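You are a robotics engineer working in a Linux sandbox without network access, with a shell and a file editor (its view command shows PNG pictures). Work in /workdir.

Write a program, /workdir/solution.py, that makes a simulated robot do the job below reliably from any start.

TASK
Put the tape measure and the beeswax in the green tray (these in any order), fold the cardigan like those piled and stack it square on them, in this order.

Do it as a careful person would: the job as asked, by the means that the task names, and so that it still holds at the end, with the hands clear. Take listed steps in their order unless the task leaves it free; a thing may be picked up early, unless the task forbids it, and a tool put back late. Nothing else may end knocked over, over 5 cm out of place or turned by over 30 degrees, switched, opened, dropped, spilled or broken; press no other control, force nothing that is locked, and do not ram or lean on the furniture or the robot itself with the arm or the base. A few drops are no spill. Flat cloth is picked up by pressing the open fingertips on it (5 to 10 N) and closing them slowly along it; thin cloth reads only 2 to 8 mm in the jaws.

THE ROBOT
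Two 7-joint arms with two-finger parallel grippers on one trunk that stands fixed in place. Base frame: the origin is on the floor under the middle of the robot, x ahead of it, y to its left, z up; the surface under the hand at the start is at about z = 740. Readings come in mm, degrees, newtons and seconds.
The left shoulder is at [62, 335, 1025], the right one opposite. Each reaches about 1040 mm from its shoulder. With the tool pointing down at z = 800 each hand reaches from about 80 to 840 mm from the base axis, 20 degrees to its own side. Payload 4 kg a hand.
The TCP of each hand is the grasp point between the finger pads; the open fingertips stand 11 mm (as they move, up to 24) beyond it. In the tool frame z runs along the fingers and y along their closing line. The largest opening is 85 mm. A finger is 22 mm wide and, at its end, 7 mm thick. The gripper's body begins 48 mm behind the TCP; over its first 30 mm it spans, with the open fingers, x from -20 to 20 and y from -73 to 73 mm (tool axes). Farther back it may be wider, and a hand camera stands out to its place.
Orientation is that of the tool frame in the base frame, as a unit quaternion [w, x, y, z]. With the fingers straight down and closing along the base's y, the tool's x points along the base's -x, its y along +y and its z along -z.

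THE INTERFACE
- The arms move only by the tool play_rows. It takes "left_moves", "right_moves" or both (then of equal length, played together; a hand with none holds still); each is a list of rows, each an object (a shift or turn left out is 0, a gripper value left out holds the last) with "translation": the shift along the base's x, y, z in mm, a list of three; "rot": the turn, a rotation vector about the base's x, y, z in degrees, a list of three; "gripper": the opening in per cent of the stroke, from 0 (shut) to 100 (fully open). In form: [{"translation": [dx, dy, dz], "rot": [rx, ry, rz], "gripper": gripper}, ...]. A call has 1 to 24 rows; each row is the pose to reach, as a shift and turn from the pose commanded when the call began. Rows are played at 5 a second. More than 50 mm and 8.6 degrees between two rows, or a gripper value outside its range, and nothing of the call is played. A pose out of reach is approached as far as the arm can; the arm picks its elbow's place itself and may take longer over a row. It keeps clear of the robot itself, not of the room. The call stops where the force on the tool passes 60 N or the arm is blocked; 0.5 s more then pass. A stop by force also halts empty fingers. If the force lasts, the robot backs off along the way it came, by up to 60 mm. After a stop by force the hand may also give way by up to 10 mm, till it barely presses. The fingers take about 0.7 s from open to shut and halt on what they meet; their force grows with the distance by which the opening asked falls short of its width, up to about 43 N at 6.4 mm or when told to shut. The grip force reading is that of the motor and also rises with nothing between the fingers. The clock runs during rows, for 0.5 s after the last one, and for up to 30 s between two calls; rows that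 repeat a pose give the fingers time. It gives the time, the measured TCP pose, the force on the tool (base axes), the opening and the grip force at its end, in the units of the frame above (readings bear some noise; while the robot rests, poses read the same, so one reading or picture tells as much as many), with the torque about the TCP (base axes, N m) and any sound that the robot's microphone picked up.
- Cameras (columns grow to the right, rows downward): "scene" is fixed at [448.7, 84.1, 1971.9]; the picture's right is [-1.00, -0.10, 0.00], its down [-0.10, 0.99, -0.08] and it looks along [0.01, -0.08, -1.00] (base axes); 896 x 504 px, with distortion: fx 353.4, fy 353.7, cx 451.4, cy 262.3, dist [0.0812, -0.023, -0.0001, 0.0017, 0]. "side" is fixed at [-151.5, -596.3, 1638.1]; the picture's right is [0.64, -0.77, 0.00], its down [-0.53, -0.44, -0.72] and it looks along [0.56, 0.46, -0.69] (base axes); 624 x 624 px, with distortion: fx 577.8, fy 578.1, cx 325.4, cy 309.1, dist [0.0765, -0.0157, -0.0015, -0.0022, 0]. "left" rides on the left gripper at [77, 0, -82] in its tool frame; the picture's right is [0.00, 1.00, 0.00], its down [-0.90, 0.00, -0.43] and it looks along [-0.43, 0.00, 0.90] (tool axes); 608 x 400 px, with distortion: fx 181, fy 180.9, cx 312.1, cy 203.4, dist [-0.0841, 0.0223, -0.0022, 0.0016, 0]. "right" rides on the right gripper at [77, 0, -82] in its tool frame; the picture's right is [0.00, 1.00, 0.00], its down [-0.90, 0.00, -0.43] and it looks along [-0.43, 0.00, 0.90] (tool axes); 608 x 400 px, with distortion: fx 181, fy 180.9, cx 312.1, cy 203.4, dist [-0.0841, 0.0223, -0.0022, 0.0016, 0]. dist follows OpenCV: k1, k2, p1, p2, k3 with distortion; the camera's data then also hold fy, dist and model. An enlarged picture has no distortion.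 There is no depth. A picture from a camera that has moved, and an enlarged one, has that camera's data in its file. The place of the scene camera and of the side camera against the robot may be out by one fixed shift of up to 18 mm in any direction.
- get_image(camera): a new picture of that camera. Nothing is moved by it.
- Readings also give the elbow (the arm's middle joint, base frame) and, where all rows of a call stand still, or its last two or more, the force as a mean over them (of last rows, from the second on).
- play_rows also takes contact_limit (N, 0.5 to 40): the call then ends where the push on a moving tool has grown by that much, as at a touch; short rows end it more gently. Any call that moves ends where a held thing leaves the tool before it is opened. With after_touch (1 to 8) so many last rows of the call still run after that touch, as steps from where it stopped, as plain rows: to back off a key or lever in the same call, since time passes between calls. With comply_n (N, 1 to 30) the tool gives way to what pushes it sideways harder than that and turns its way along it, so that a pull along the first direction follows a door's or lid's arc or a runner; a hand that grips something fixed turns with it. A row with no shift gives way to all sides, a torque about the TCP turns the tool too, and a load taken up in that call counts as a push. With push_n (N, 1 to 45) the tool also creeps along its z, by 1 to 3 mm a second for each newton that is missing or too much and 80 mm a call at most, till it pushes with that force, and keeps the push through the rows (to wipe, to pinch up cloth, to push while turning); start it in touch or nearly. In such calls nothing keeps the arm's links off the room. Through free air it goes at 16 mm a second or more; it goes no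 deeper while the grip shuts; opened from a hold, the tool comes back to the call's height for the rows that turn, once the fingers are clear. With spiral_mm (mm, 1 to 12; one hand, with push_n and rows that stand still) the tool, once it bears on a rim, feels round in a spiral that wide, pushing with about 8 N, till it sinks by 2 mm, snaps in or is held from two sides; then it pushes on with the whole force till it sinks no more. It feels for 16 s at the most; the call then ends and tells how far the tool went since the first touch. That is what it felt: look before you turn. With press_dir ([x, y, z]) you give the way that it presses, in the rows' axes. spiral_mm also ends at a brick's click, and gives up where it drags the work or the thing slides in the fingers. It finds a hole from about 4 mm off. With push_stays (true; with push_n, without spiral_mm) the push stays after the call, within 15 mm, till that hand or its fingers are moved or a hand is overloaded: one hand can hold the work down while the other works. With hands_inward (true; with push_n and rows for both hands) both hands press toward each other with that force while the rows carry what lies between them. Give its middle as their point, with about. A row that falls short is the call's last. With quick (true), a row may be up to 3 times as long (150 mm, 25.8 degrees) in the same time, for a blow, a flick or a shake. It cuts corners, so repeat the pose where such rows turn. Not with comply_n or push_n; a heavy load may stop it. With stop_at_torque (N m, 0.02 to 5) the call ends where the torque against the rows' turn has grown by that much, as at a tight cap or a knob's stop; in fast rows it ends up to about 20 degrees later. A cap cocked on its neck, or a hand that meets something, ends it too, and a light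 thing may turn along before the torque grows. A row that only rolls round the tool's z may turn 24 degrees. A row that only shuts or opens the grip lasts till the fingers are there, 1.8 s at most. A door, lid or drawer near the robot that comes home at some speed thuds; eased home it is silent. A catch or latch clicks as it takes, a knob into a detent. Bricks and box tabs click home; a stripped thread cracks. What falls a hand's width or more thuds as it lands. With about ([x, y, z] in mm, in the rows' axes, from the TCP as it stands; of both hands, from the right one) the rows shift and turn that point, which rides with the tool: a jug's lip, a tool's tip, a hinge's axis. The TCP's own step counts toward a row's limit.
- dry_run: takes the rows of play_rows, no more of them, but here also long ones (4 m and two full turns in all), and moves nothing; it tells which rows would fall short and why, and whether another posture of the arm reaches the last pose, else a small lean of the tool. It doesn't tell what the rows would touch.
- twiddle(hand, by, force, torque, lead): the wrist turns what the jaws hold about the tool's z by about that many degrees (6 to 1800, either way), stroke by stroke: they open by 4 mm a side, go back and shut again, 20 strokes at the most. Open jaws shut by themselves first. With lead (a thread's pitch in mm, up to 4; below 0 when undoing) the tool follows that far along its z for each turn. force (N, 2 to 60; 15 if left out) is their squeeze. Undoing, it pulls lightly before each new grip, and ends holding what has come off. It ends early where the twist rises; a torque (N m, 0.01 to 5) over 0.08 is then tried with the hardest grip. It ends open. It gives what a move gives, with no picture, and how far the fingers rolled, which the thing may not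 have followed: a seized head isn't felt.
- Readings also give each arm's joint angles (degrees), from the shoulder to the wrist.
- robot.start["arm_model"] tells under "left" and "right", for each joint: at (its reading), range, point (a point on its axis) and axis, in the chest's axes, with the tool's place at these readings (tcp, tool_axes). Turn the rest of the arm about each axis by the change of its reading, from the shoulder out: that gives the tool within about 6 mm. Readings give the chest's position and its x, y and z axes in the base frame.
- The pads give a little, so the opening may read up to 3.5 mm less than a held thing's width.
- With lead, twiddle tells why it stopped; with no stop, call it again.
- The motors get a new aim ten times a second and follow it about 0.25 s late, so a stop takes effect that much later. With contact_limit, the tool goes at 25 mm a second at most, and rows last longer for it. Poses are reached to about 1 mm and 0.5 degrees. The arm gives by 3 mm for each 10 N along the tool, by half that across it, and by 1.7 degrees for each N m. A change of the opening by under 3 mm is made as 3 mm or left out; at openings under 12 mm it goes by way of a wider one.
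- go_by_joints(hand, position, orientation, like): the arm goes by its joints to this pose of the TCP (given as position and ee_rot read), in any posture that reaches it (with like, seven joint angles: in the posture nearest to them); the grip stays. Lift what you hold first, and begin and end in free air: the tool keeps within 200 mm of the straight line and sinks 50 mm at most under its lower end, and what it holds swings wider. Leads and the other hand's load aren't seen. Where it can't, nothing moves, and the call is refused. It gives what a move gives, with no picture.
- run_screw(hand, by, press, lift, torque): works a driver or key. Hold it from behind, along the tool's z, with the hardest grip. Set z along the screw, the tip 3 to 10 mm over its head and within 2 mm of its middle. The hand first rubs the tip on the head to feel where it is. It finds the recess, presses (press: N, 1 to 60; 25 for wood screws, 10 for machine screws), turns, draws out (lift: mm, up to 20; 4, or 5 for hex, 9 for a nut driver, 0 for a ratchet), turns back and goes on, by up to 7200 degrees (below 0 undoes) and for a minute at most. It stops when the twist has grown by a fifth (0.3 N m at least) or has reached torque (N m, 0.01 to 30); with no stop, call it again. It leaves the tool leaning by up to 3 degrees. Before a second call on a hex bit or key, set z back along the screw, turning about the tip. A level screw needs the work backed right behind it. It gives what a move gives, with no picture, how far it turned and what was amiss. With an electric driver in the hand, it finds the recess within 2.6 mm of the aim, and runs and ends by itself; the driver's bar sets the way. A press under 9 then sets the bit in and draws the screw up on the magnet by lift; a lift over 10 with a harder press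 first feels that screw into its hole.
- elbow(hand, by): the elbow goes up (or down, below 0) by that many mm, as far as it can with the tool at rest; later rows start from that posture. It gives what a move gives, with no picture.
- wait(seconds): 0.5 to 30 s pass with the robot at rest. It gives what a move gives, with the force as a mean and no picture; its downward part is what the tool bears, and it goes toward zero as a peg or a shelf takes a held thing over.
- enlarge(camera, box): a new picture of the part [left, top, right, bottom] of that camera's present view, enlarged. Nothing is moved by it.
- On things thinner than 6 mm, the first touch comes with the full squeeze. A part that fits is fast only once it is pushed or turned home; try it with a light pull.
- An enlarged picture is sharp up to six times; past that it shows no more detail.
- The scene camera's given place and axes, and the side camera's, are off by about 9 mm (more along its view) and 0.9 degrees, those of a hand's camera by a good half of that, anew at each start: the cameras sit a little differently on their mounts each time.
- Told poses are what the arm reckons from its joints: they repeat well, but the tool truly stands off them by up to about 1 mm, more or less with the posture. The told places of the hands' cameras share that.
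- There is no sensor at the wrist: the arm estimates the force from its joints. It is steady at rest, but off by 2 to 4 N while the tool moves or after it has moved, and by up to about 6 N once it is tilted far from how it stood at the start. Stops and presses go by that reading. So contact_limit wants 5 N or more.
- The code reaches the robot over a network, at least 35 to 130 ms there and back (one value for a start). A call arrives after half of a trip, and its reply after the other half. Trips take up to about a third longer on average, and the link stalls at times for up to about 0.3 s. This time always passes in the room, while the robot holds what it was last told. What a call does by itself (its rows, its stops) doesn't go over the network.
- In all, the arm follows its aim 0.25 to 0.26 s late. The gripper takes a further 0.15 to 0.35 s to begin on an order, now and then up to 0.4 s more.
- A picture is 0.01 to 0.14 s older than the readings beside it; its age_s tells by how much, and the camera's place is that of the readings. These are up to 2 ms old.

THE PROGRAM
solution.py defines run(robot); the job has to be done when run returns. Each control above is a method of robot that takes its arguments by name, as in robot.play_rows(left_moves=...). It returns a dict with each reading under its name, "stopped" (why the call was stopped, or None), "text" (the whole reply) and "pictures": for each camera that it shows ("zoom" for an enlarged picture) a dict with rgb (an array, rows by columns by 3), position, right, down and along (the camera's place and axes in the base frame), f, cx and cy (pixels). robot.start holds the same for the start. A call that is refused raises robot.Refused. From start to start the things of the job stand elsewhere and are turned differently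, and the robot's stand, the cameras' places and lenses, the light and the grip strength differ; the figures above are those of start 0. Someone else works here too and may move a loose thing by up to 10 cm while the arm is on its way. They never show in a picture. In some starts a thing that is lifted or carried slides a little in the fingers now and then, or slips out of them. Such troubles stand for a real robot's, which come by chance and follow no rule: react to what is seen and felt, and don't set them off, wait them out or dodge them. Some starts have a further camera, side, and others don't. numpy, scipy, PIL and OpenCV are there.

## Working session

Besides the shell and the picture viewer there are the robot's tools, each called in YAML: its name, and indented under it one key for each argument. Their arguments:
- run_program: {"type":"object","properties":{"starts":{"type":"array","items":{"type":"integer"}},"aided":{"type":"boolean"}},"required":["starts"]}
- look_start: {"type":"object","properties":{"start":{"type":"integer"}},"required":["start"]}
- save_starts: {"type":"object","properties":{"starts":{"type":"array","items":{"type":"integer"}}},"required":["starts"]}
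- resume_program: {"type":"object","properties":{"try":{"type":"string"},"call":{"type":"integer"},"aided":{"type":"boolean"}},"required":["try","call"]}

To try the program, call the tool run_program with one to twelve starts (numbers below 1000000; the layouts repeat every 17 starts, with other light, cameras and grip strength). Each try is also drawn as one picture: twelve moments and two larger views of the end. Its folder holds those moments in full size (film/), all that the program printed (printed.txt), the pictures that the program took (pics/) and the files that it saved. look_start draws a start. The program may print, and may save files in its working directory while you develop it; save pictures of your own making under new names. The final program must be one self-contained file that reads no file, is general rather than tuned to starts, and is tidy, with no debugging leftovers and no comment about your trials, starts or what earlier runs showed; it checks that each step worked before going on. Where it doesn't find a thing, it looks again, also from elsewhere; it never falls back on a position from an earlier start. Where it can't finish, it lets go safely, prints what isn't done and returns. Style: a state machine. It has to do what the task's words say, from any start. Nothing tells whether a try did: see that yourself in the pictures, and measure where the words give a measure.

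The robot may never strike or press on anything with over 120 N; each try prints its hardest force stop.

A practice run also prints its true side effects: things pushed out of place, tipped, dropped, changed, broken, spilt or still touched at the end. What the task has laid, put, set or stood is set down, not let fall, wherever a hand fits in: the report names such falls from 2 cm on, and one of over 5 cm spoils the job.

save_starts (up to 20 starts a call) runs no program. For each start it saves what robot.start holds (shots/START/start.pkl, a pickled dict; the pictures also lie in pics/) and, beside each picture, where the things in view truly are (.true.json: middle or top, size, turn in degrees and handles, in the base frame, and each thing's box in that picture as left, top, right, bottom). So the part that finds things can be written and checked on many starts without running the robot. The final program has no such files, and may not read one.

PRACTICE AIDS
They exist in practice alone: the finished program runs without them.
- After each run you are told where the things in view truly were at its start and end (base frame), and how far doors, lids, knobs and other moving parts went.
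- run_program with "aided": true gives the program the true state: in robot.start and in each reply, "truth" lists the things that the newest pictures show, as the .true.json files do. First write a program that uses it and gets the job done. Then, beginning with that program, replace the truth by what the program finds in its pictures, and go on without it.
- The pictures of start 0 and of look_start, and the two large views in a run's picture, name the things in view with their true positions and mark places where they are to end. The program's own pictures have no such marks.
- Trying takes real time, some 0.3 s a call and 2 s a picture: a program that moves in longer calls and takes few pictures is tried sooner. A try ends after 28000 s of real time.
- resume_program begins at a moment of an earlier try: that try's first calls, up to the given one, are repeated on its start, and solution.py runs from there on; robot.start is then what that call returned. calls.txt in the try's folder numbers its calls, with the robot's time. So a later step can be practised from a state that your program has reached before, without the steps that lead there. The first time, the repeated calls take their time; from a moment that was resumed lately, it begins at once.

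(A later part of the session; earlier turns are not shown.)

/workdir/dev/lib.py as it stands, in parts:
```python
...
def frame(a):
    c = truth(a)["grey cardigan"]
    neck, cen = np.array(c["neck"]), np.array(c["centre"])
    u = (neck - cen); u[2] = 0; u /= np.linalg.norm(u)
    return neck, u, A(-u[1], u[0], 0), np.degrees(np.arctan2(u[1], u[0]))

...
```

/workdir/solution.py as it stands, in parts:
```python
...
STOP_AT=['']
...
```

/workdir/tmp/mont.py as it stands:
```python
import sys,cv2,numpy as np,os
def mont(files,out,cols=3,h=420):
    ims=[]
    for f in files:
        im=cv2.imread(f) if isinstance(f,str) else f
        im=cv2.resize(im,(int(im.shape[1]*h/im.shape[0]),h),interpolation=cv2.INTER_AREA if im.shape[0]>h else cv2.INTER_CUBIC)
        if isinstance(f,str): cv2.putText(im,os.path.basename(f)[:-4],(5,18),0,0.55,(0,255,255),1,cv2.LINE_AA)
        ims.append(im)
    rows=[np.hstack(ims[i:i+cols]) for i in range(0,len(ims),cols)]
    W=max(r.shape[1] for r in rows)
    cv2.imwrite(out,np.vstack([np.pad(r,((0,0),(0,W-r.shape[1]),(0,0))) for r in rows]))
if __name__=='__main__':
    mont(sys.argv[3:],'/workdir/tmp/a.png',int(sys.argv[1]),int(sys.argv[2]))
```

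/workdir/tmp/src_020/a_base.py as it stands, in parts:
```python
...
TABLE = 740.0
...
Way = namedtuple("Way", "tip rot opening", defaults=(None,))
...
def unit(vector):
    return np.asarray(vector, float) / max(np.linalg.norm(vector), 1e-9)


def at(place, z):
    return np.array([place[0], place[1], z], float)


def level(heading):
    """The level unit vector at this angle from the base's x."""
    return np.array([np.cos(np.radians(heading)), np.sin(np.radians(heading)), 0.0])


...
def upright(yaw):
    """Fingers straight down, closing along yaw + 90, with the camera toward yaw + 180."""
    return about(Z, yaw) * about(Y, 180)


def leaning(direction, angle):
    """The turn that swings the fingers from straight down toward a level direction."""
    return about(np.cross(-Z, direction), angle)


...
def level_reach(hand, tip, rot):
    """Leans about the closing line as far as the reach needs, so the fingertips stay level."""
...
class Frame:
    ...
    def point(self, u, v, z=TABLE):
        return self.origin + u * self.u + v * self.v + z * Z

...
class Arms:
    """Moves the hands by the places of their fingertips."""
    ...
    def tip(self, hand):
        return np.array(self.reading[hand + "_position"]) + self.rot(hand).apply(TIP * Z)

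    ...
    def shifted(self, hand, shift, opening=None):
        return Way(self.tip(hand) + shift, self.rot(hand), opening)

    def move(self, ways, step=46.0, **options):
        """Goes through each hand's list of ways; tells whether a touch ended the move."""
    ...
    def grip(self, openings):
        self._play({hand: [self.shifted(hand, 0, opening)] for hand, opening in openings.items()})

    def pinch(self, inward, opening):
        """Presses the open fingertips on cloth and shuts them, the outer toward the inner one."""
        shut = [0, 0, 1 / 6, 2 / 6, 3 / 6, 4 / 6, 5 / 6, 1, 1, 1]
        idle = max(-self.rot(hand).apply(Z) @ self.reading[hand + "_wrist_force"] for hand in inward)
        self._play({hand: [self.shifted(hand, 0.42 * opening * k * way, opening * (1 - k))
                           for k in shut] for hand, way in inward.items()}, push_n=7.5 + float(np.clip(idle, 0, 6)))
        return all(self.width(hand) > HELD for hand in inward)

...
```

View /workdir/tmp/c.png

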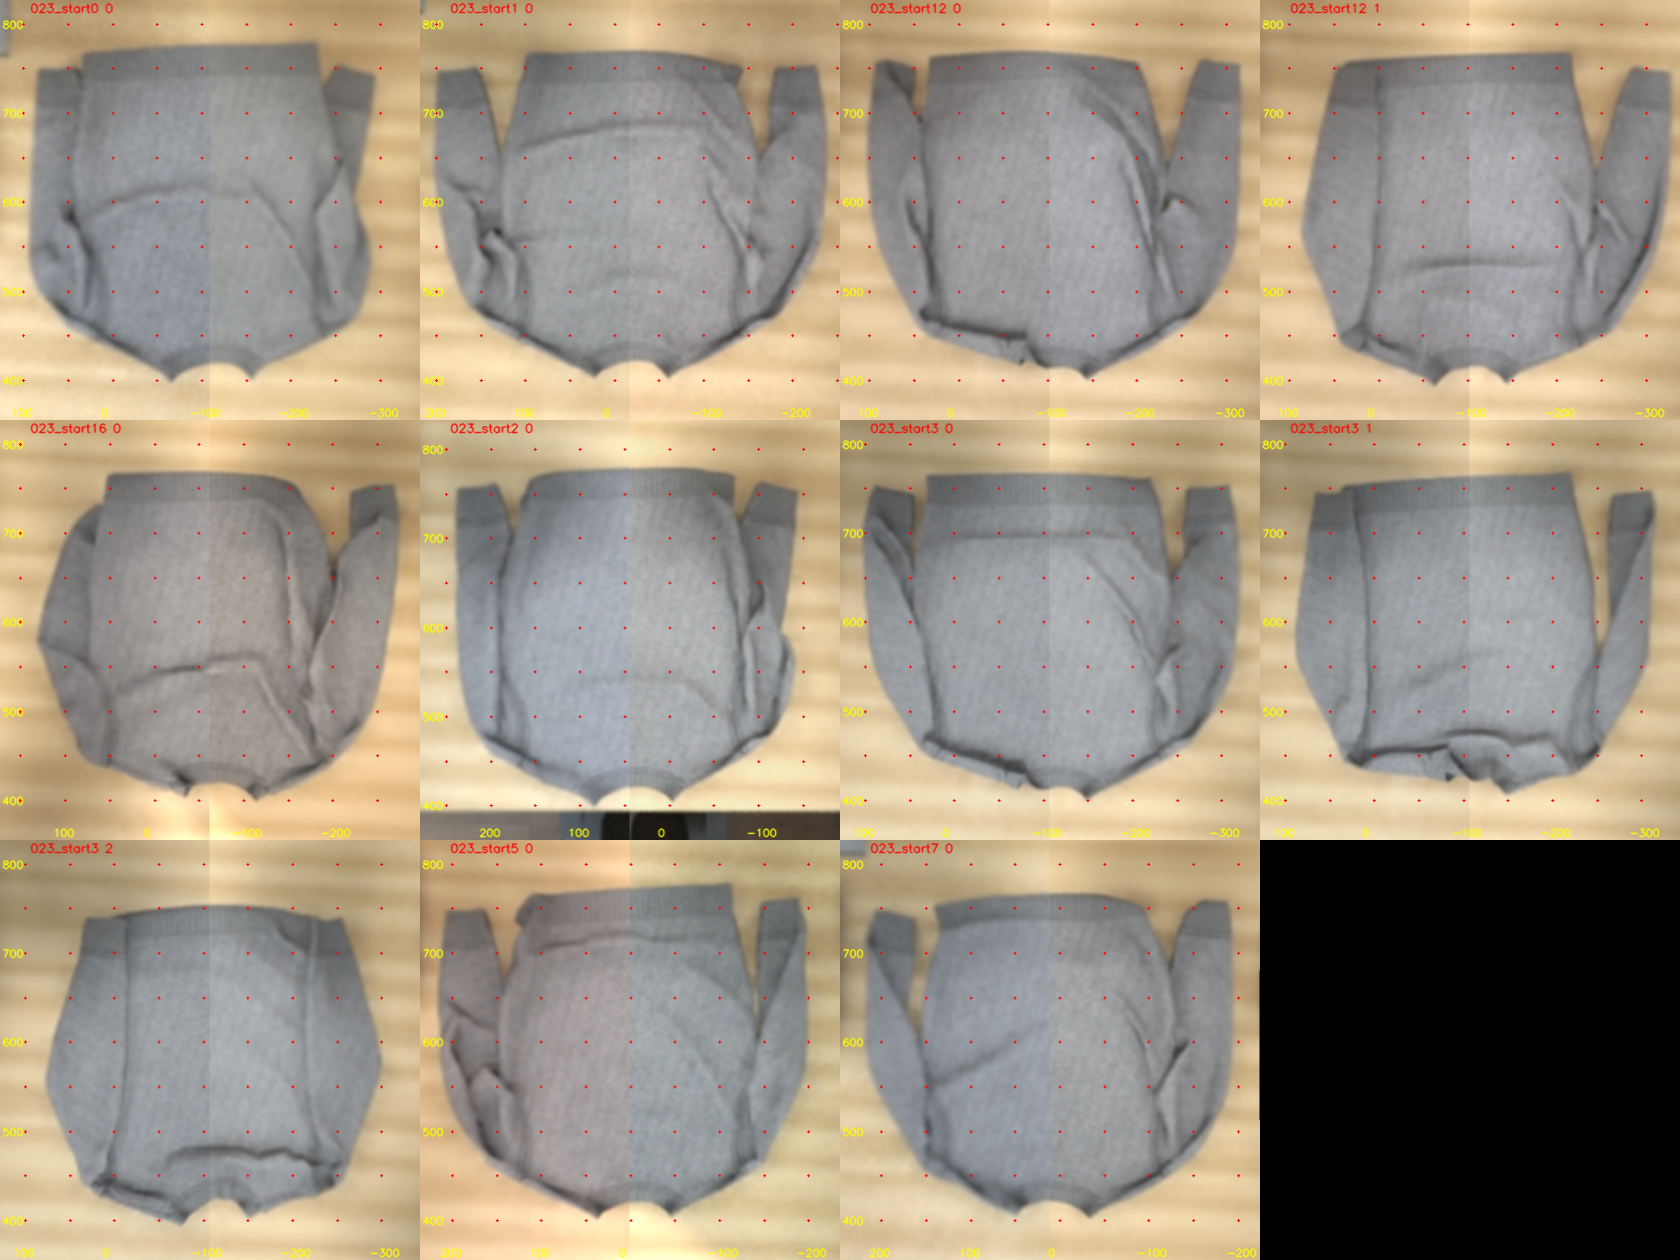

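View /workdir/tmp/a.png

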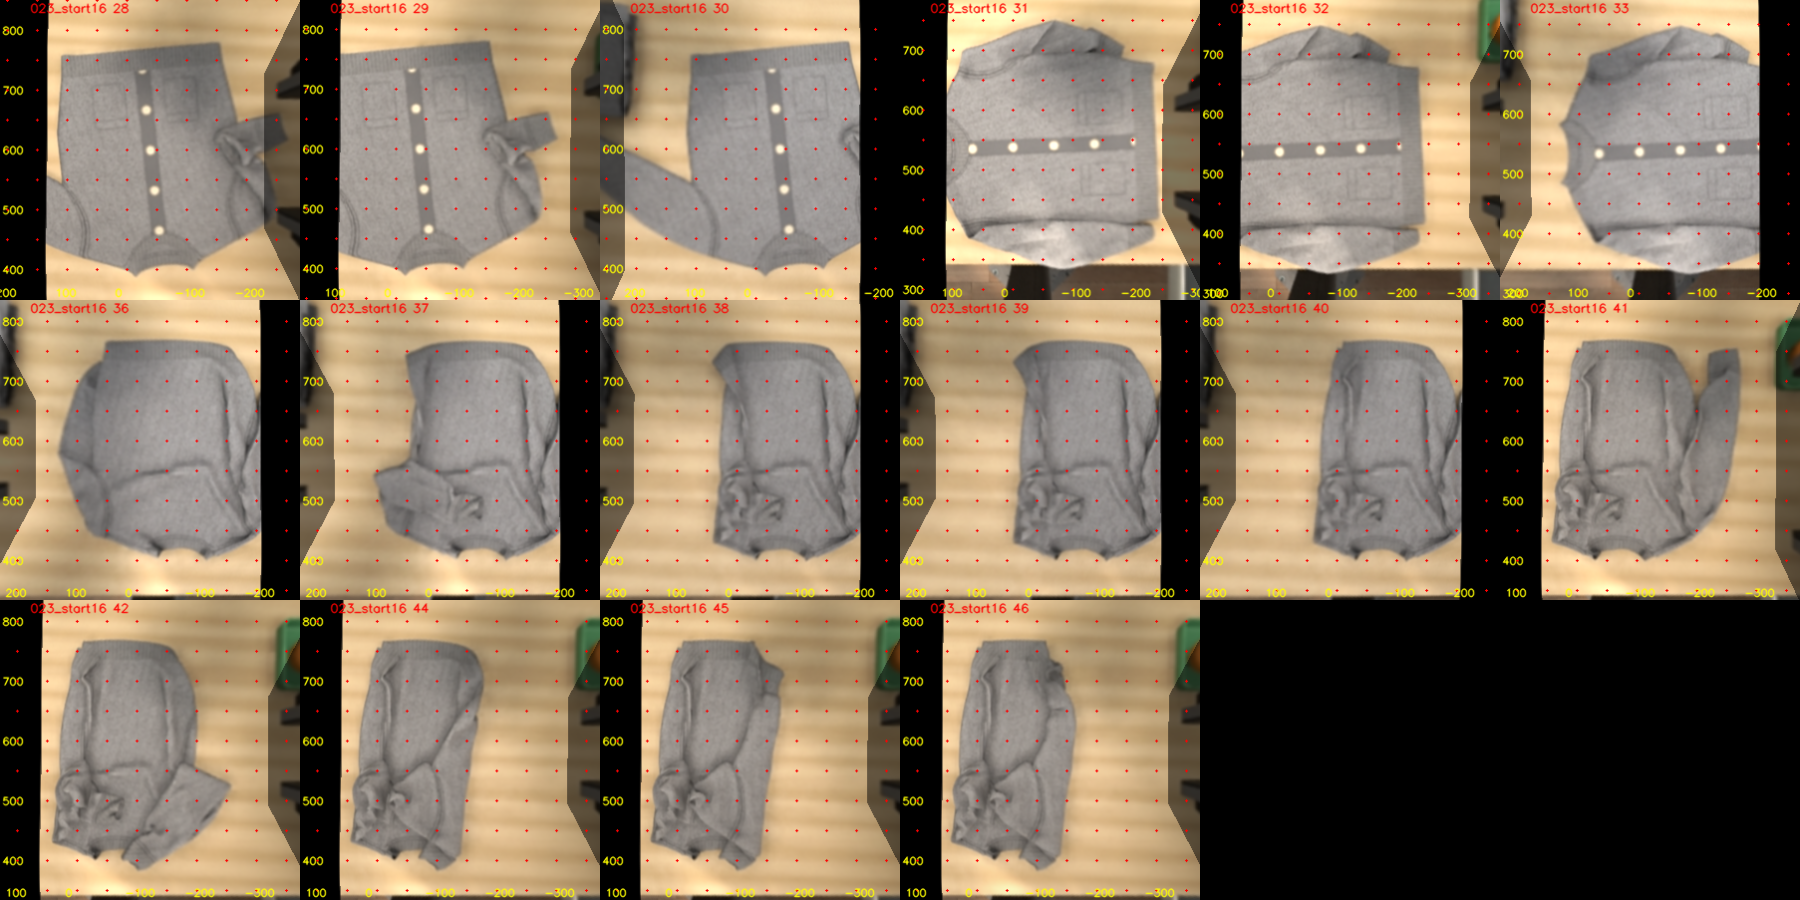

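```bash
cd /workdir; for d in runs/023*; do echo $d; sed -n '/STATE turn_over/,/STATE check_lay/p' $d/log.txt | grep -A7 "push_n" | tail -8 | sed -n '1p;4,6p' | cut -c10-170; done; grep -B6 -A8 "fell short" runs/023_start16/log.txt | cut -c1-200; tail -5 runs/023_start1/log.txt | cut -c1-200
```

```text
runs/023_start0
t=96.8 n=10 ('push_n', 8.845651005289737)  | l [595.  41. 747.] miss 7 F[1. 4. 8.] w2.8 gf43 | r [ 606. -212.  747.] miss 8 F[ 2. -1.  8.] w2.5 gf15
t=106.8 n=19  | l [461.  19. 754.] miss 1 F[-2.  2.  0.] w2.8 gf43 | r [ 460. -234.  755.] miss 1 F[3. 0. 2.] w2.0 gf13
t=108.2 n=1  | l [460.  19. 754.] miss 0 F[-2.  2.  0.] w20.8 gf0 | r [ 461. -234.  755.] miss 1 F[ 3. -0.  2.] w20.8 gf0
t=109.5 n=3  | l [430.  53. 831.] miss 1 F[-1.  1.  1.] w20.8 gf0 | r [ 430. -270.  830.] miss 2 F[2. 0. 3.] w20.8 gf0
runs/023_start1
t=95.9 n=10 ('push_n', 8.641578051595072)  | l [640. 147. 748.] miss 8 F[-1.  4.  7.] w3.2 gf22 | r [ 663. -103.  747.] miss 7 F[ 0. -2.  7.] w2.9 gf22
t=106.6 n=19  | l [460. 109. 754.] miss 1 F[-2.  4. -1.] w2.9 gf22 | r [ 460. -142.  753.] miss 1 F[-1.  1.  3.] w2.9 gf22
t=108.1 n=1  | l [460. 109. 754.] miss 0 F[-2.  4. -1.] w20.9 gf0 | r [ 460. -143.  754.] miss 0 F[-2.  1.  3.] w20.9 gf0
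t=109.5 n=3  | l [429. 144. 831.] miss 1 F[-3.  5. -1.] w20.9 gf0 | r [ 430. -178.  830.] miss 0 F[-2. -1.  0.] w20.9 gf0
runs/023_start12
t=92.3 n=10 ('push_n', 8.606921429556948)  | l [697.  41. 746.] miss 9 F[2. 3. 8.] w2.9 gf32 | r [ 708. -211.  747.] miss 8 F[ 2. -1.  8.] w2.9 gf31
t=102.8 n=19  | l [460.  24. 754.] miss 0 F[ 1. -0.  1.] w2.9 gf32 | r [ 460. -228.  754.] miss 1 F[ 5.  0. -2.] w2.9 gf32
t=104.0 n=1  | l [460.  24. 754.] miss 0 F[ 1. -0.  1.] w20.8 gf0 | r [ 460. -228.  754.] miss 0 F[ 4.  0. -2.] w20.8 gf0
t=105.3 n=3  | l [430.  59. 831.] miss 1 F[-0.  0. -1.] w20.8 gf0 | r [ 429. -263.  831.] miss 0 F[ 3. -0. -1.] w20.8 gf0
runs/023_start16

t=146.4 n=20  | l [ 790.   68. 1069.] miss 1 F[ 2. -1.  1.] w3.2 gf16 | r [ 789. -192. 1071.] miss 1 F[-0.  3. -2.] w3.2 gf16
t=150.9 n=19  | l [459.  69. 754.] miss 1 F[ 2. -0.  2.] w2.8 gf15 | r [ 460. -192.  754.] miss 0 F[-0.  2.  0.] w3.2 gf15
t=152.1 n=1  | l [460.  69. 754.] miss 1 F[ 2. -1.  2.] w21.2 gf0 | r [ 460. -191.  754.] miss 0 F[-0.  2. -1.] w21.2 gf0
runs/023_start2
t=92.3 n=10 ('push_n', 12.911907072989088)  | l [745. 196. 747.] miss 8 F[-1.  3. 12.] w2.9 gf32 | r [765. -55. 747.] miss 7 F[ 2. -5. 11.] w2.9 gf39
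t=103.2 n=19  | l [466. 170. 754.] miss 0 F[-1.  0.  2.] w2.9 gf32 | r [466. -81. 754.] miss 0 F[-1. -1.  2.] w2.9 gf40
t=104.6 n=1  | l [467. 171. 754.] miss 1 F[-1. -0.  0.] w20.9 gf0 | r [466. -80. 754.] miss 0 F[-2. -2.  3.] w20.9 gf0
t=105.9 n=3  | l [435. 205. 831.] miss 2 F[-1.  1.  0.] w20.9 gf0 | r [ 436. -115.  831.] miss 0 F[-0. -3.  2.] w20.9 gf0
runs/023_start3
t=94.2 n=10 ('push_n', 7.709465210028863)  | l [700.  38. 747.] miss 8 F[3. 1. 8.] w4.1 gf4 | r [ 706. -213.  747.] miss 8 F[ 3. -1.  8.] w3.0 gf26
t=105.6 n=19  | l [460.  20. 754.] miss 1 F[ 2. -1.  0.] w4.1 gf3 | r [ 459. -232.  754.] miss 1 F[ 1.  2. -0.] w3.0 gf26
t=107.0 n=1  | l [460.  20. 754.] miss 0 F[ 2. -1.  0.] w20.7 gf0 | r [ 459. -232.  754.] miss 0 F[ 0.  2. -0.] w20.7 gf0
t=108.3 n=3  | l [430.  55. 831.] miss 0 F[ 0. -2. -2.] w20.7 gf0 | r [ 429. -268.  831.] miss 1 F[ 2.  2. -1.] w20.7 gf0
runs/023_start5
t=94.2 n=10 ('push_n', 10.02784568284879)  | l [690. 148. 747.] miss 8 F[-0.  4.  8.] w2.7 gf21 | r [ 719. -103.  748.] miss 6 F[ 0. -2. 10.] w3.3 gf24
t=105.5 n=19  | l [459. 127. 754.] miss 1 F[-2.  1. -2.] w2.7 gf21 | r [ 460. -126.  754.] miss 1 F[2. 1. 3.] w2.7 gf25
t=106.8 n=1  | l [460. 127. 754.] miss 1 F[-1.  1. -1.] w20.7 gf0 | r [ 460. -126.  754.] miss 0 F[-0.  1.  2.] w20.7 gf0
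t=108.0 n=3  | l [430. 162. 831.] miss 0 F[-2.  1. -3.] w20.7 gf0 | r [ 429. -161.  831.] miss 1 F[1. 2. 2.] w20.7 gf0
runs/023_start7
t=88.9 n=10 ('push_n', 8.98462264556571)  | l [661. 128. 747.] miss 7 F[2. 2. 9.] w2.8 gf24 | r [ 643. -123.  747.] miss 8 F[ 2. -2.  8.] w2.8 gf24
t=100.2 n=19  | l [460. 138. 753.] miss 1 F[ 2. -2.  4.] w2.5 gf24 | r [ 460. -115.  754.] miss 1 F[ 2.  0. -0.] w2.8 gf24
t=101.3 n=1  | l [460. 138. 754.] miss 0 F[ 2. -1.  3.] w20.5 gf0 | r [ 460. -115.  754.] miss 0 F[1. 0. 0.] w20.8 gf0
t=102.5 n=3  | l [430. 173. 830.] miss 1 F[ 2. -1.  2.] w20.5 gf0 | r [ 429. -149.  831.] miss 1 F[ 2. -0.  3.] w20.8 gf0
  EDGES L 122 161 174 114 111 114 122 R 124 133 131 131 131 123 99 len 0 360
  FOLD left [112. 153.] [104.  15.] frame [406. -71.   0.]
    play t=177.8 n=13  | l [518.  84. 748.] miss 2 F[-1. -2.  2.] w42.0 gf1
    play t=180.3 n=10 ('push_n', 9.192183039084805)  | l [520.  67. 747.] miss 1 F[-3.  4.  9.] w6.4 gf6
    play t=182.2 n=8  | l [513.  -5. 809.] miss 74 F[-1.  0. -0.] w4.4 gf42
      TEXT ['left_joint angles: [71.0, 85.5, 106.5, 72.8, 97.6, -106.5, -175.3]', 'left_elbow: [210.2, -62.9, 1051.9]', 'left hand out of reach, approached as far as the arm can: row 5 (row 5: joint 7
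PRINT fold_sides: the left hand fell short of [510. -56. 756.]
    play t=183.0 n=1  | l [513.  -4. 809.] miss 0 F[-1.  0.  0.] w4.4 gf42
    play t=186.2 n=2 ('contact_limit', 8) stopped in row 2 (left hand): the force on the tool changed by as much as was asked; the commanded pose now lies on the row's line, as far along as the tool g
    play t=187.4 n=1  | l [513.  -5. 752.] miss 2 F[-1. -1.  2.] w26.4 gf0 | r [ 450. -351.  961.] miss 0 F[-0.  0.  0.] w43.2 gf0
    play t=188.8 n=4  | l [512.  -3. 910.] miss 10 F[-2.  0.  0.] w26.4 gf0 | r [ 450. -351.  961.] miss 0 F[-0. -0.  0.] w43.2 gf0
STATE fold_sides call 124 t 210.2 real 1078
    play t=212.9 n=7  | l [ 586.   37. 1001.] miss 2 F[-3. -0.  1.] w26.4 gf0
  view v38_fold_sides left [586. -21. 740.] 744.0
  EDGES L 108 104 98 99 96 92 110 R 125 133 133 133 133 123 99 len 0 358
  File "solution.py", line 234, in _play
    raise Trouble(f"the arm was stopped: {stopped}")
<run_path>.Trouble: the arm was stopped: stopped in row 3 (left hand): the held thing left the tool; the commanded pose is now the measured one

END call 166 t 267.1 real 1705
```

```bash
cd /workdir; for s in 1 2 5 7 12; do echo $s; grep -E "EDGES|FURTHER" runs/023_start$s/log.txt | awk '/FURTHER/{print} {l=$0} END{print l}'; sed -n '/STATE fold_in_half/,/STATE check_stack/p' runs/023_start$s/log.txt | grep -E "push_n|n=9  \| l \[5[6-9]" | cut -c10-150; done
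cat > dev/cuff.py <<'E'

_grip = Arms.grip
def _snap(job, tag):
    r = job.robot
    P = job.frame.point(110, 80, 770); c = r.get_image(camera="right")["pictures"]["right"]
    d = P - c["position"]; z = d @ c["along"]; u, v = c["cx"] + c["f"] * (d @ c["right"]) / z, c["cy"] + c["f"] * (d @ c["down"]) / z; k = c["f"] * 190 / z
    p = r.enlarge(camera="right", box=[int(max(0, u - k)), int(max(0, v - .7 * k)), int(min(608, u + k)), int(min(400, v + .7 * k))])["pictures"]["zoom"]["rgb"]
    _J["k"] = _J.get("k", 0) + 1; cv2.imwrite("s%02d_%s.png" % (_J["k"], tag), p[:, :, ::-1])
def fold_over(arms, hand, place, target, yaws, height, opening, further=lambda: 0):
    job = _J["job"]
    arms.move({"right": [Way(job.frame.point(110, -190, TABLE + 90), leaning(Y, 35) * upright(-90))]})
    place, target = at(place, TABLE + 8), at(target, TABLE + 16)
    back, closing = unit(at(place - target, 0)), level(yaws[0] + 90)
    first = level_reach(hand, place, upright(yaws[0]))
    last = leaning(back, 15) * level_reach(hand, target, upright(yaws[1]))
    arms.move({hand: [Way(place + 66 * Z, first, opening), Way(place, first)]})
    arms.pinch({hand: -np.sign(closing @ back) * closing}, opening)
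    start, turn = arms.tip(hand), (last * first.inv()).as_rotvec()
    count = int(6 + np.linalg.norm(target - start) / 45)
    ways = [Way(start + (target - start) * (1 - np.cos(np.pi * k)) / 2 + height * np.sin(np.pi * k) * Z, Rot.from_rotvec(k * turn) * first, 0) for k in np.arange(1, count + 1) / count]
    for part in (ways[:4], ways[4:7], ways[7:9], ways[9:]):
        arms.move({hand: part}); _snap(job, "arc")
    arms.grip({hand: 25}); _snap(job, "open")
    a, b = [arms.shifted(hand, shift - 10 * back) for shift in ([-5, 0, 20], [-50, 0, 70])]
    arms.move({hand: [a]}); _snap(job, "up")
    arms.move({hand: [b]}); _snap(job, "away")
    STOP_AT.append("fold_sides")
E
python3 build.py from=023_start0:fold_sides extra=cuff
```

```text
1
  FURTHER -4.0
  FURTHER -1.0
  EDGES L 82 82 82 84 82 84 87 R 73 79 86 92 94 91 83 len 0 360
t=196.6 n=10 ('push_n', 8.16930141285714)  | l [443.  47. 750.] miss 3 F[-4.  4.  9.] w6.8 gf2 | r [443. -73. 749.] miss 4 F[-2. -1.  9.] w5.
t=223.1 n=10 ('push_n', 9.251738345196975)  | l [573.  36. 753.] miss 5 F[ 2.  1. 10.] w7.9 gf19 | r [572. -70. 752.] miss 3 F[-3. -2. 10.] w
2
  FURTHER -1.0
  FURTHER 17.0
  EDGES L 87 87 87 85 84 91 85 R 73 78 80 83 85 85 86 len -3 368
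t=190.1 n=10 ('push_n', 12.298720500711056)  | l [446. 109. 749.] miss 3 F[-3.  1. 13.] w2.4 gf24 | r [456. -14. 750.] miss 3 F[-3. -4. 13.] 
t=216.4 n=10 ('push_n', 11.502970156560663)  | l [571.  89. 752.] miss 3 F[-1.  2. 11.] w4.4 gf40 | r [570. -16. 751.] miss 5 F[-1. -3. 12.] 
5
  FURTHER 20.0
  FURTHER 5.0
  EDGES L 69 75 79 85 90 94 96 R 87 85 83 80 82 83 86 len -9 364
t=197.7 n=10 ('push_n', 10.10118925015448)  | l [442.  49. 749.] miss 4 F[-3.  3. 11.] w2.7 gf22 | r [453. -69. 751.] miss 3 F[-4. -2. 11.] w
t=223.7 n=10 ('push_n', 11.12318440558909)  | l [574.  37. 752.] miss 6 F[-2.  1. 14.] w9.6 gf22 | r [585. -68. 754.] miss 4 F[ 2. -2. 14.] w
7
  FURTHER 2.0
  FURTHER 11.0
  EDGES L 99 97 94 91 88 85 85 R 67 73 79 86 92 94 88 len -2 360
t=201.6 n=10 ('push_n', 9.577327422545947)  | l [449.  88. 749.] miss 5 F[ 1.  1. 11.] w2.5 gf23 | r [444. -41. 748.] miss 5 F[-3. -3. 10.] w
t=226.9 n=10 ('push_n', 9.886138276085964)  | l [582.  77. 754.] miss 5 F[ 5. -1. 10.] w5.9 gf17 | r [583. -32. 752.] miss 4 F[-3. -1. 12.] w
12
  FURTHER 5.0
  FURTHER -1.0
  EDGES L 87 91 88 87 82 82 78 R 75 79 80 83 83 85 86 len -3 364
t=213.6 n=10 ('push_n', 8.908047313127351)  | l [442. -33. 749.] miss 5 F[-2.  2.  8.] w3.6 gf32 | r [ 442. -160.  749.] miss 4 F[-2. -3.  9.
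t=239.7 n=10 ('push_n', 8.8944104261895)  | l [575. -47. 752.] miss 4 F[1. 2. 9.] w5.6 gf23 | r [ 584. -155.  752.] miss 4 F[ 5. -2. 12.] w6.
023_start0 resume at call 82 t 114.8
```

resume_program:
  try: "023_start0"
  call: 82

```text
start 0: the program ran to its end; ended at 134 s after 26 calls; force stops 0; side effects: none; picture: runs/024_start0/film.png
truly, at the start (base frame, mm): tape measure middle [284.0, -422.0, 751.0], turned 179.0 degrees; green tray top [611.0, -452.0, 745.0], turned 8.0 degrees; beeswax middle [345.0, -347.0, 750.0], turned 96.0 degrees; grey cardigan middle [474.0, -90.0, 742.0], its own corners (two of the hem, then the upper outer ends) [[357.0, 258.0, 746.0], [389.0, -447.0, 746.0], [623.0, -248.0, 741.0], [608.0, 80.0, 741.0]], the middle of its top edge [657.0, -82.0, 742.0], 100% lying open; folded cardigan middle [640.0, 234.0, 778.0], turned -89.0 degrees; folded cardigan middle [646.0, 242.0, 753.0], turned -91.0 degrees; green tray middle [611.0, -452.0, 752.0], turned 8.0 degrees
truly, at the end (base frame, mm): tape measure middle [604.0, -416.0, 756.0], turned -173.0 degrees; green tray top [611.0, -452.0, 745.0], turned 8.0 degrees; beeswax middle [617.0, -488.0, 755.0], turned 107.0 degrees; grey cardigan middle [587.0, -113.0, 747.0], its own corners (two of the hem, then the upper outer ends) [[477.0, -87.0, 758.0], [753.0, -250.0, 746.0], [470.0, -264.0, 752.0], [475.0, 41.0, 755.0]], the middle of its top edge [419.0, -111.0, 742.0], 78% lying open; green tray middle [611.0, -452.0, 752.0], turned 8.0 degrees; orange shorts middle [576.0, -646.0, 781.0], its own corners (two of the hem, then the upper outer ends) [[527.0, -617.0, 741.0], [562.0, -701.0, 741.0], [613.0, -669.0, 744.0], [612.0,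 -619.0, 741.0]], the middle of its top edge [649.0, -625.0, 742.0], 19% lying open; folded cardigan middle [640.0, 234.0, 778.0], turned -89.0 degrees; folded cardigan middle [646.0, 242.0, 753.0], turned -91.0 degrees
Not done: the cardigan is not folded.
Not done: the cardigan is not stacked square on the pile.
```

```bash
cd /workdir; python3 tmp/mont.py 4 320 runs/024_start0/s*.png; grep play runs/024_start0/log.txt | cut -c1-120
```

```text
    play t=115.7 n=1  | l [ 583.   -3. 1000.] miss 1 F[ 0.  3. -0.] w20.8 gf0
    play t=117.6 n=5  | r [ 516. -300.  831.] miss 2 F[ 3. -1.  1.] w20.8 gf0
    play t=120.0 n=8  | l [739.  61. 748.] miss 1 F[-0.  2.  1.] w33.5 gf0
    play t=122.6 n=10 ('push_n', 8.658038651110244)  | l [728.  58. 748.] miss 5 F[1. 1. 8.] w2.8 gf7
    play t=124.1 n=4  | l [660.  27. 829.] miss 8 F[-0.  1. -0.] w2.8 gf7
    play t=126.4 n=3  | l [566. -23. 848.] miss 1 F[1. 1. 1.] w2.8 gf7
    play t=128.0 n=2  | l [506. -51. 825.] miss 1 F[ 1.  0. -0.] w2.8 gf7
    play t=129.6 n=3  | l [470. -71. 756.] miss 1 F[ 0.  1. -0.] w2.8 gf7
    play t=131.2 n=1  | l [470. -70. 757.] miss 1 F[0. 1. 1.] w24.8 gf0
    play t=132.2 n=1  | l [457. -74. 777.] miss 1 F[ 0.  1. -0.] w24.8 gf0
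    play t=133.6 n=2  | l [410. -76. 827.] miss 1 F[ 0. -0. -0.] w24.8 gf0
```

View /workdir/tmp/a.png

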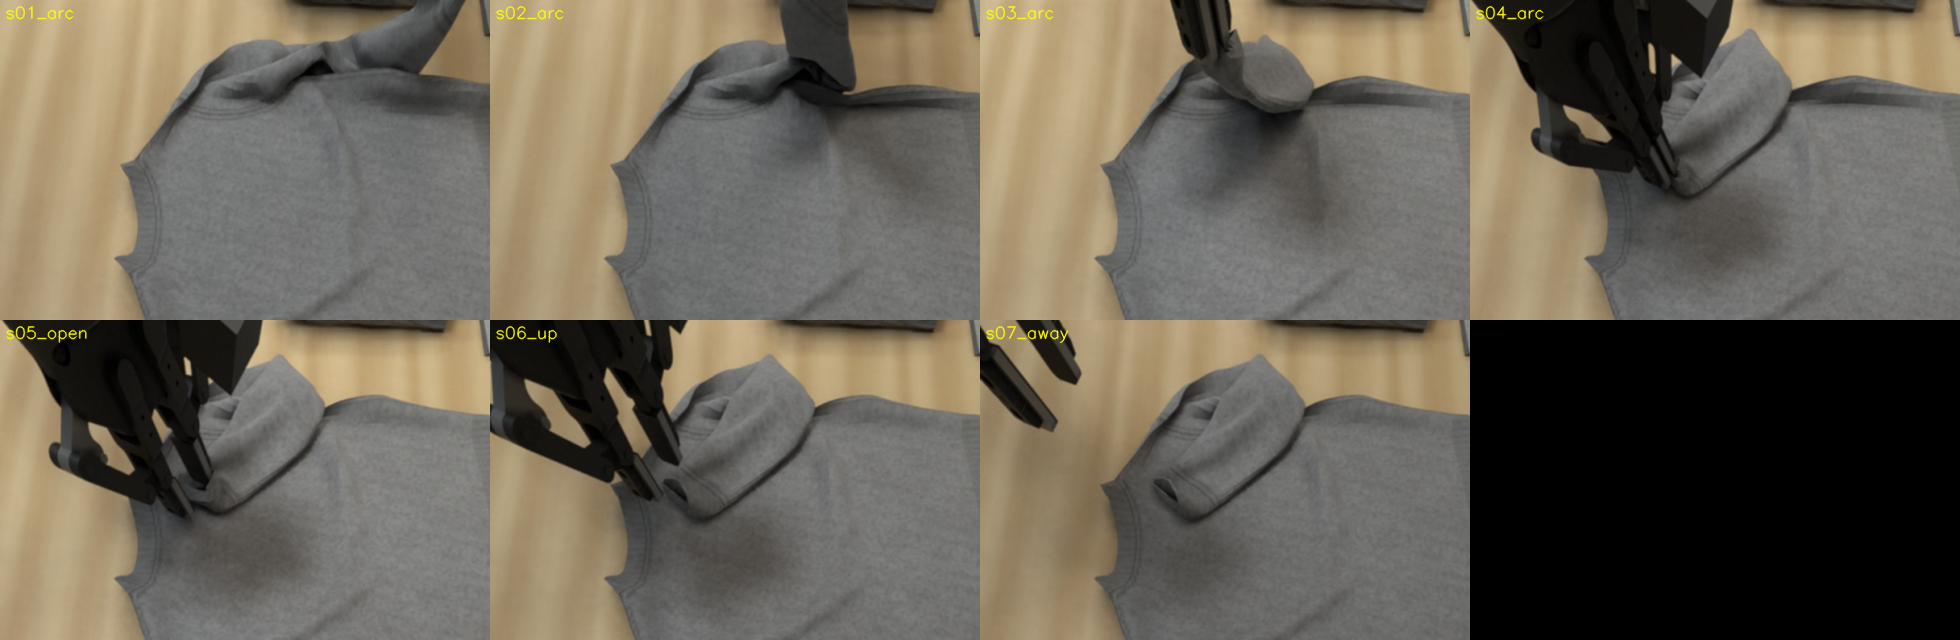

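```bash
cd /workdir && wc -l src/*.py && cat src/a_base.py
```

```text
  237 src/a_base.py
  243 src/b_eyes.py
   94 src/c_cloth.py
  394 src/d_job.py
  968 total
"""Puts the tape measure and the beeswax in the tray, folds the cardigan and stacks it on the pile.

Everything is found with the two hand cameras. The cardigan is laid on its face, its sleeves and
sides are folded in, its collar half is folded over the hem half, and both hands lay the packet on
the pile. Lengths are in mm and angles in degrees, in the base frame.
"""
from collections import Counter, namedtuple

import cv2
import numpy as np
from scipy import ndimage
from scipy.optimize import least_squares
from scipy.spatial.transform import Rotation as Rot

TABLE = 740.0
HANDS = ("left", "right")
SIDE = {"left": 1, "right": -1}
OTHER = {"left": "right", "right": "left"}
SHOULDER = {hand: np.array([62.0, 335.0 * SIDE[hand], 1025.0]) for hand in HANDS}
X, Y, Z = np.eye(3)
STROKE = 85.0  # the jaws' widest opening
TIP = 22.0  # from the TCP to the fingertips; all places of a hand are those of its tips
WRIST = 332.0  # from the fingertips back to the middle of the wrist
NEAR, FAR = 268.0, 705.0  # how near to the shoulder and how far from it the wrist can be
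HELD = 0.9  # jaws that read more than this have cloth between them

Way = namedtuple("Way", "tip rot opening", defaults=(None,))


class Trouble(Exception):
    """A step did not work."""


# ---------------------------------------------------------------- geometry

def unit(vector):
    return np.asarray(vector, float) / max(np.linalg.norm(vector), 1e-9)


def at(place, z):
    return np.array([place[0], place[1], z], float)


def level(heading):
    """The level unit vector at this angle from the base's x."""
    return np.array([np.cos(np.radians(heading)), np.sin(np.radians(heading)), 0.0])


def heading_of(vector):
    return float(np.degrees(np.arctan2(vector[1], vector[0])))


def wrap(angle, period=360.0):
    return (angle + period / 2) % period - period / 2


def about(axis, angle):
    return Rot.from_rotvec(np.radians(angle) * unit(axis))


def upright(yaw):
    """Fingers straight down, closing along yaw + 90, with the camera toward yaw + 180."""
    return about(Z, yaw) * about(Y, 180)


def leaning(direction, angle):
    """The turn that swings the fingers from straight down toward a level direction."""
    return about(np.cross(-Z, direction), angle)


def lean_and_yaw(hand, rot):
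    """Splits an orientation into a lean and a yaw, counted the way this wrist can turn."""
    fingers = rot.apply(Z)
    lean = unit(np.cross(-Z, fingers)) * np.arccos(np.clip(-fingers[2], -1, 1))
    yaw = heading_of(-(Rot.from_rotvec(-lean) * rot).apply(X))
    return lean, 120 * SIDE[hand] + wrap(yaw - 120 * SIDE[hand])


def within_reach(hand, tip, rot, margin=0.0):
    """The orientation nearest to rot that keeps the wrist within the arm's reach."""
    back, home = -rot.apply(Z), SHOULDER[hand] - tip
    gap = np.linalg.norm(home)
    limits = [np.arccos(np.clip((gap ** 2 + WRIST ** 2 - span ** 2) / (2 * gap * WRIST), -1, 1))
              for span in (NEAR + margin, FAR - margin)]
    angle = np.arccos(np.clip(back @ home / gap, -1, 1))
    return about(np.cross(home, back), np.degrees(np.clip(angle, *limits) - angle)) * rot


def level_reach(hand, tip, rot):
    """Leans about the closing line as far as the reach needs, so the fingertips stay level."""
    def cost(lean):
        leant = about(rot.apply(Y), lean) * rot
        rest = (within_reach(hand, tip, leant, 8) * leant.inv()).magnitude()
        return abs(lean) + 5 * np.degrees(rest)

    lean = min(range(-30, 31, 2), key=cost)
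    return within_reach(hand, tip, about(rot.apply(Y), lean) * rot)


class Frame:
    """A place and a heading on the table: u runs ahead, v to the left."""

    def __init__(self, origin, heading):
        self.origin, self.heading = at(origin, 0), heading
        self.u, self.v = level(heading), level(heading + 90)

    def point(self, u, v, z=TABLE):
        return self.origin + u * self.u + v * self.v + z * Z

    def local(self, points):
        shifted = np.asarray(points, float)[..., :2] - self.origin[:2]
        return shifted @ self.u[:2], shifted @ self.v[:2]


def extent(along, across, middle, half_width):
    """The least and the greatest value of along, in the band where across is near middle."""
    band = along[np.abs(across - middle) <= half_width]
    if len(band) < 4:
        raise Trouble("there is no cloth where it should be")
    return band.min(), band.max()


# ---------------------------------------------------------------- the arms

class Arms:
    """Moves the hands by the places of their fingertips."""

    def __init__(self, robot):
        self.robot, self.reading = robot, robot.start

    def rot(self, hand):
        w, x, y, z = self.reading[hand + "_ee_rot"]
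        return Rot.from_quat([x, y, z, w])

    def tip(self, hand):
        return np.array(self.reading[hand + "_position"]) + self.rot(hand).apply(TIP * Z)

    def width(self, hand):
        return self.reading[hand + "_gripper_width"]

    def gripping(self, hand):
        return self.width(hand) > HELD and self.reading[hand + "_grip_force"] > 2

    def shifted(self, hand, shift, opening=None):
        return Way(self.tip(hand) + shift, self.rot(hand), opening)

    def move(self, ways, step=46.0, **options):
        """Goes through each hand's list of ways; tells whether a touch ended the move."""
        rows = self._rows(ways, step)
        count = len(next(iter(rows.values())))
        for part in np.array_split(np.arange(count), -(-count // 24)):
            if self._play({hand: [rows[hand][i] for i in part] for hand in rows}, **options):
                return True
        for hand, (*_, last) in rows.items():
            turn = np.degrees((last.rot * self.rot(hand).inv()).magnitude())
            if np.linalg.norm(last.tip - self.tip(hand)) > 15 or turn > 12:
                raise Trouble(f"the {hand} hand fell short of {last.tip.round()}")
        return False

    def stand_by(self):
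        """Takes each hand to its own side, in a posture that is far from the joints' ends."""
        for hand in HANDS:
            x, y, z, w = upright(SIDE[hand] * 90).as_quat().tolist()
            self.reading = self.robot.go_by_joints(
                hand=hand, position=[450.0, SIDE[hand] * 320.0, TABLE + 260],
                orientation=[w, x, y, z], like=[0, 25, 0, 90, 0, 65, 90])

    def grip(self, openings):
        self._play({hand: [self.shifted(hand, 0, opening)] for hand, opening in openings.items()})

    def pinch(self, inward, opening):
        """Presses the open fingertips on cloth and shuts them, the outer toward the inner one."""
        shut = [0, 0, 1 / 6, 2 / 6, 3 / 6, 4 / 6, 5 / 6, 1, 1, 1]
        idle = max(-self.rot(hand).apply(Z) @ self.reading[hand + "_wrist_force"] for hand in inward)
        self._play({hand: [self.shifted(hand, 0.42 * opening * k * way, opening * (1 - k))
                           for k in shut] for hand, way in inward.items()}, push_n=7.5 + float(np.clip(idle, 0, 6)))
        return all(self.width(hand) > HELD for hand in inward)

    def unpinch(self, outward, opening):
        """A pinch in reverse, which spreads the gathered cloth again."""
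        self._play({hand: [self.shifted(hand, 0.42 * opening * k * way, opening * k)
                           for k in (0.2, 0.4, 0.6, 0.8, 1, 1)] for hand, way in outward.items()})

    def _rows(self, ways, step):
        rows = {hand: [Way(self.tip(hand), self.rot(hand))] for hand in ways}
        begins = {hand: rows[hand][0] for hand in ways}
        for ends in zip(*ways.values()):
            ends = dict(zip(ways, ends))
            count = max(1, *(int(np.ceil(np.linalg.norm(ends[hand].tip - begins[hand].tip) / step))
                             for hand in ways))
            while True:
                leg = {hand: self._leg(hand, begins[hand], ends[hand], count) for hand in ways}
                over = max(self._stride([rows[hand][-1]] + leg[hand]) for hand in ways)
                if over <= 1:
                    break
                if count > 200:
                    raise Trouble("no smooth way was found for the arm")
                count = max(count + 1, int(count * over))
            for hand in ways:
                rows[hand] += leg[hand]
            begins = ends
        return {hand: rows[hand][1:] for hand in ways}

    @staticmethod
    def _leg(hand, begin, end, count):
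        (lean0, yaw0), (lean1, yaw1) = lean_and_yaw(hand, begin.rot), lean_and_yaw(hand, end.rot)
        leg = []
        for k in np.arange(1, count + 1) / count:
            tip = begin.tip + k * (end.tip - begin.tip)
            rot = Rot.from_rotvec(lean0 + k * (lean1 - lean0)) * upright(yaw0 + k * (yaw1 - yaw0))
            leg.append(Way(tip, within_reach(hand, tip, rot), end.opening))
        return leg

    @staticmethod
    def _stride(rows):
        """The longest step between these rows, as a share of what a row may have."""
        rots = Rot.concatenate([row.rot for row in rows])
        places = np.array([row.tip for row in rows]) - rots.apply(TIP * Z)
        return max(np.linalg.norm(np.diff(places, axis=0), axis=1).max() / 48.5,
                   np.degrees((rots[1:] * rots[:-1].inv()).magnitude()).max() / 8.3)

    def _play(self, rows, **options):
        for hand, ways in rows.items():
            place, back = np.array(self.reading[hand + "_position"]), self.rot(hand).inv()
            options[hand + "_moves"] = moves = []
            for way in ways:
                moves.append({"translation": (way.tip - way.rot.apply(TIP * Z) - place).tolist(),
                              "rot": np.degrees((way.rot * back).as_rotvec()).tolist()})
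                if way.opening is not None:
                    moves[-1]["gripper"] = float(np.clip(100 * way.opening / STROKE, 0, 100))
        self.reading = self.robot.play_rows(**options)
        stopped = self.reading["stopped"]
        if stopped and "contact_limit" not in options:
            raise Trouble(f"the arm was stopped: {stopped}")
        return bool(stopped)
```

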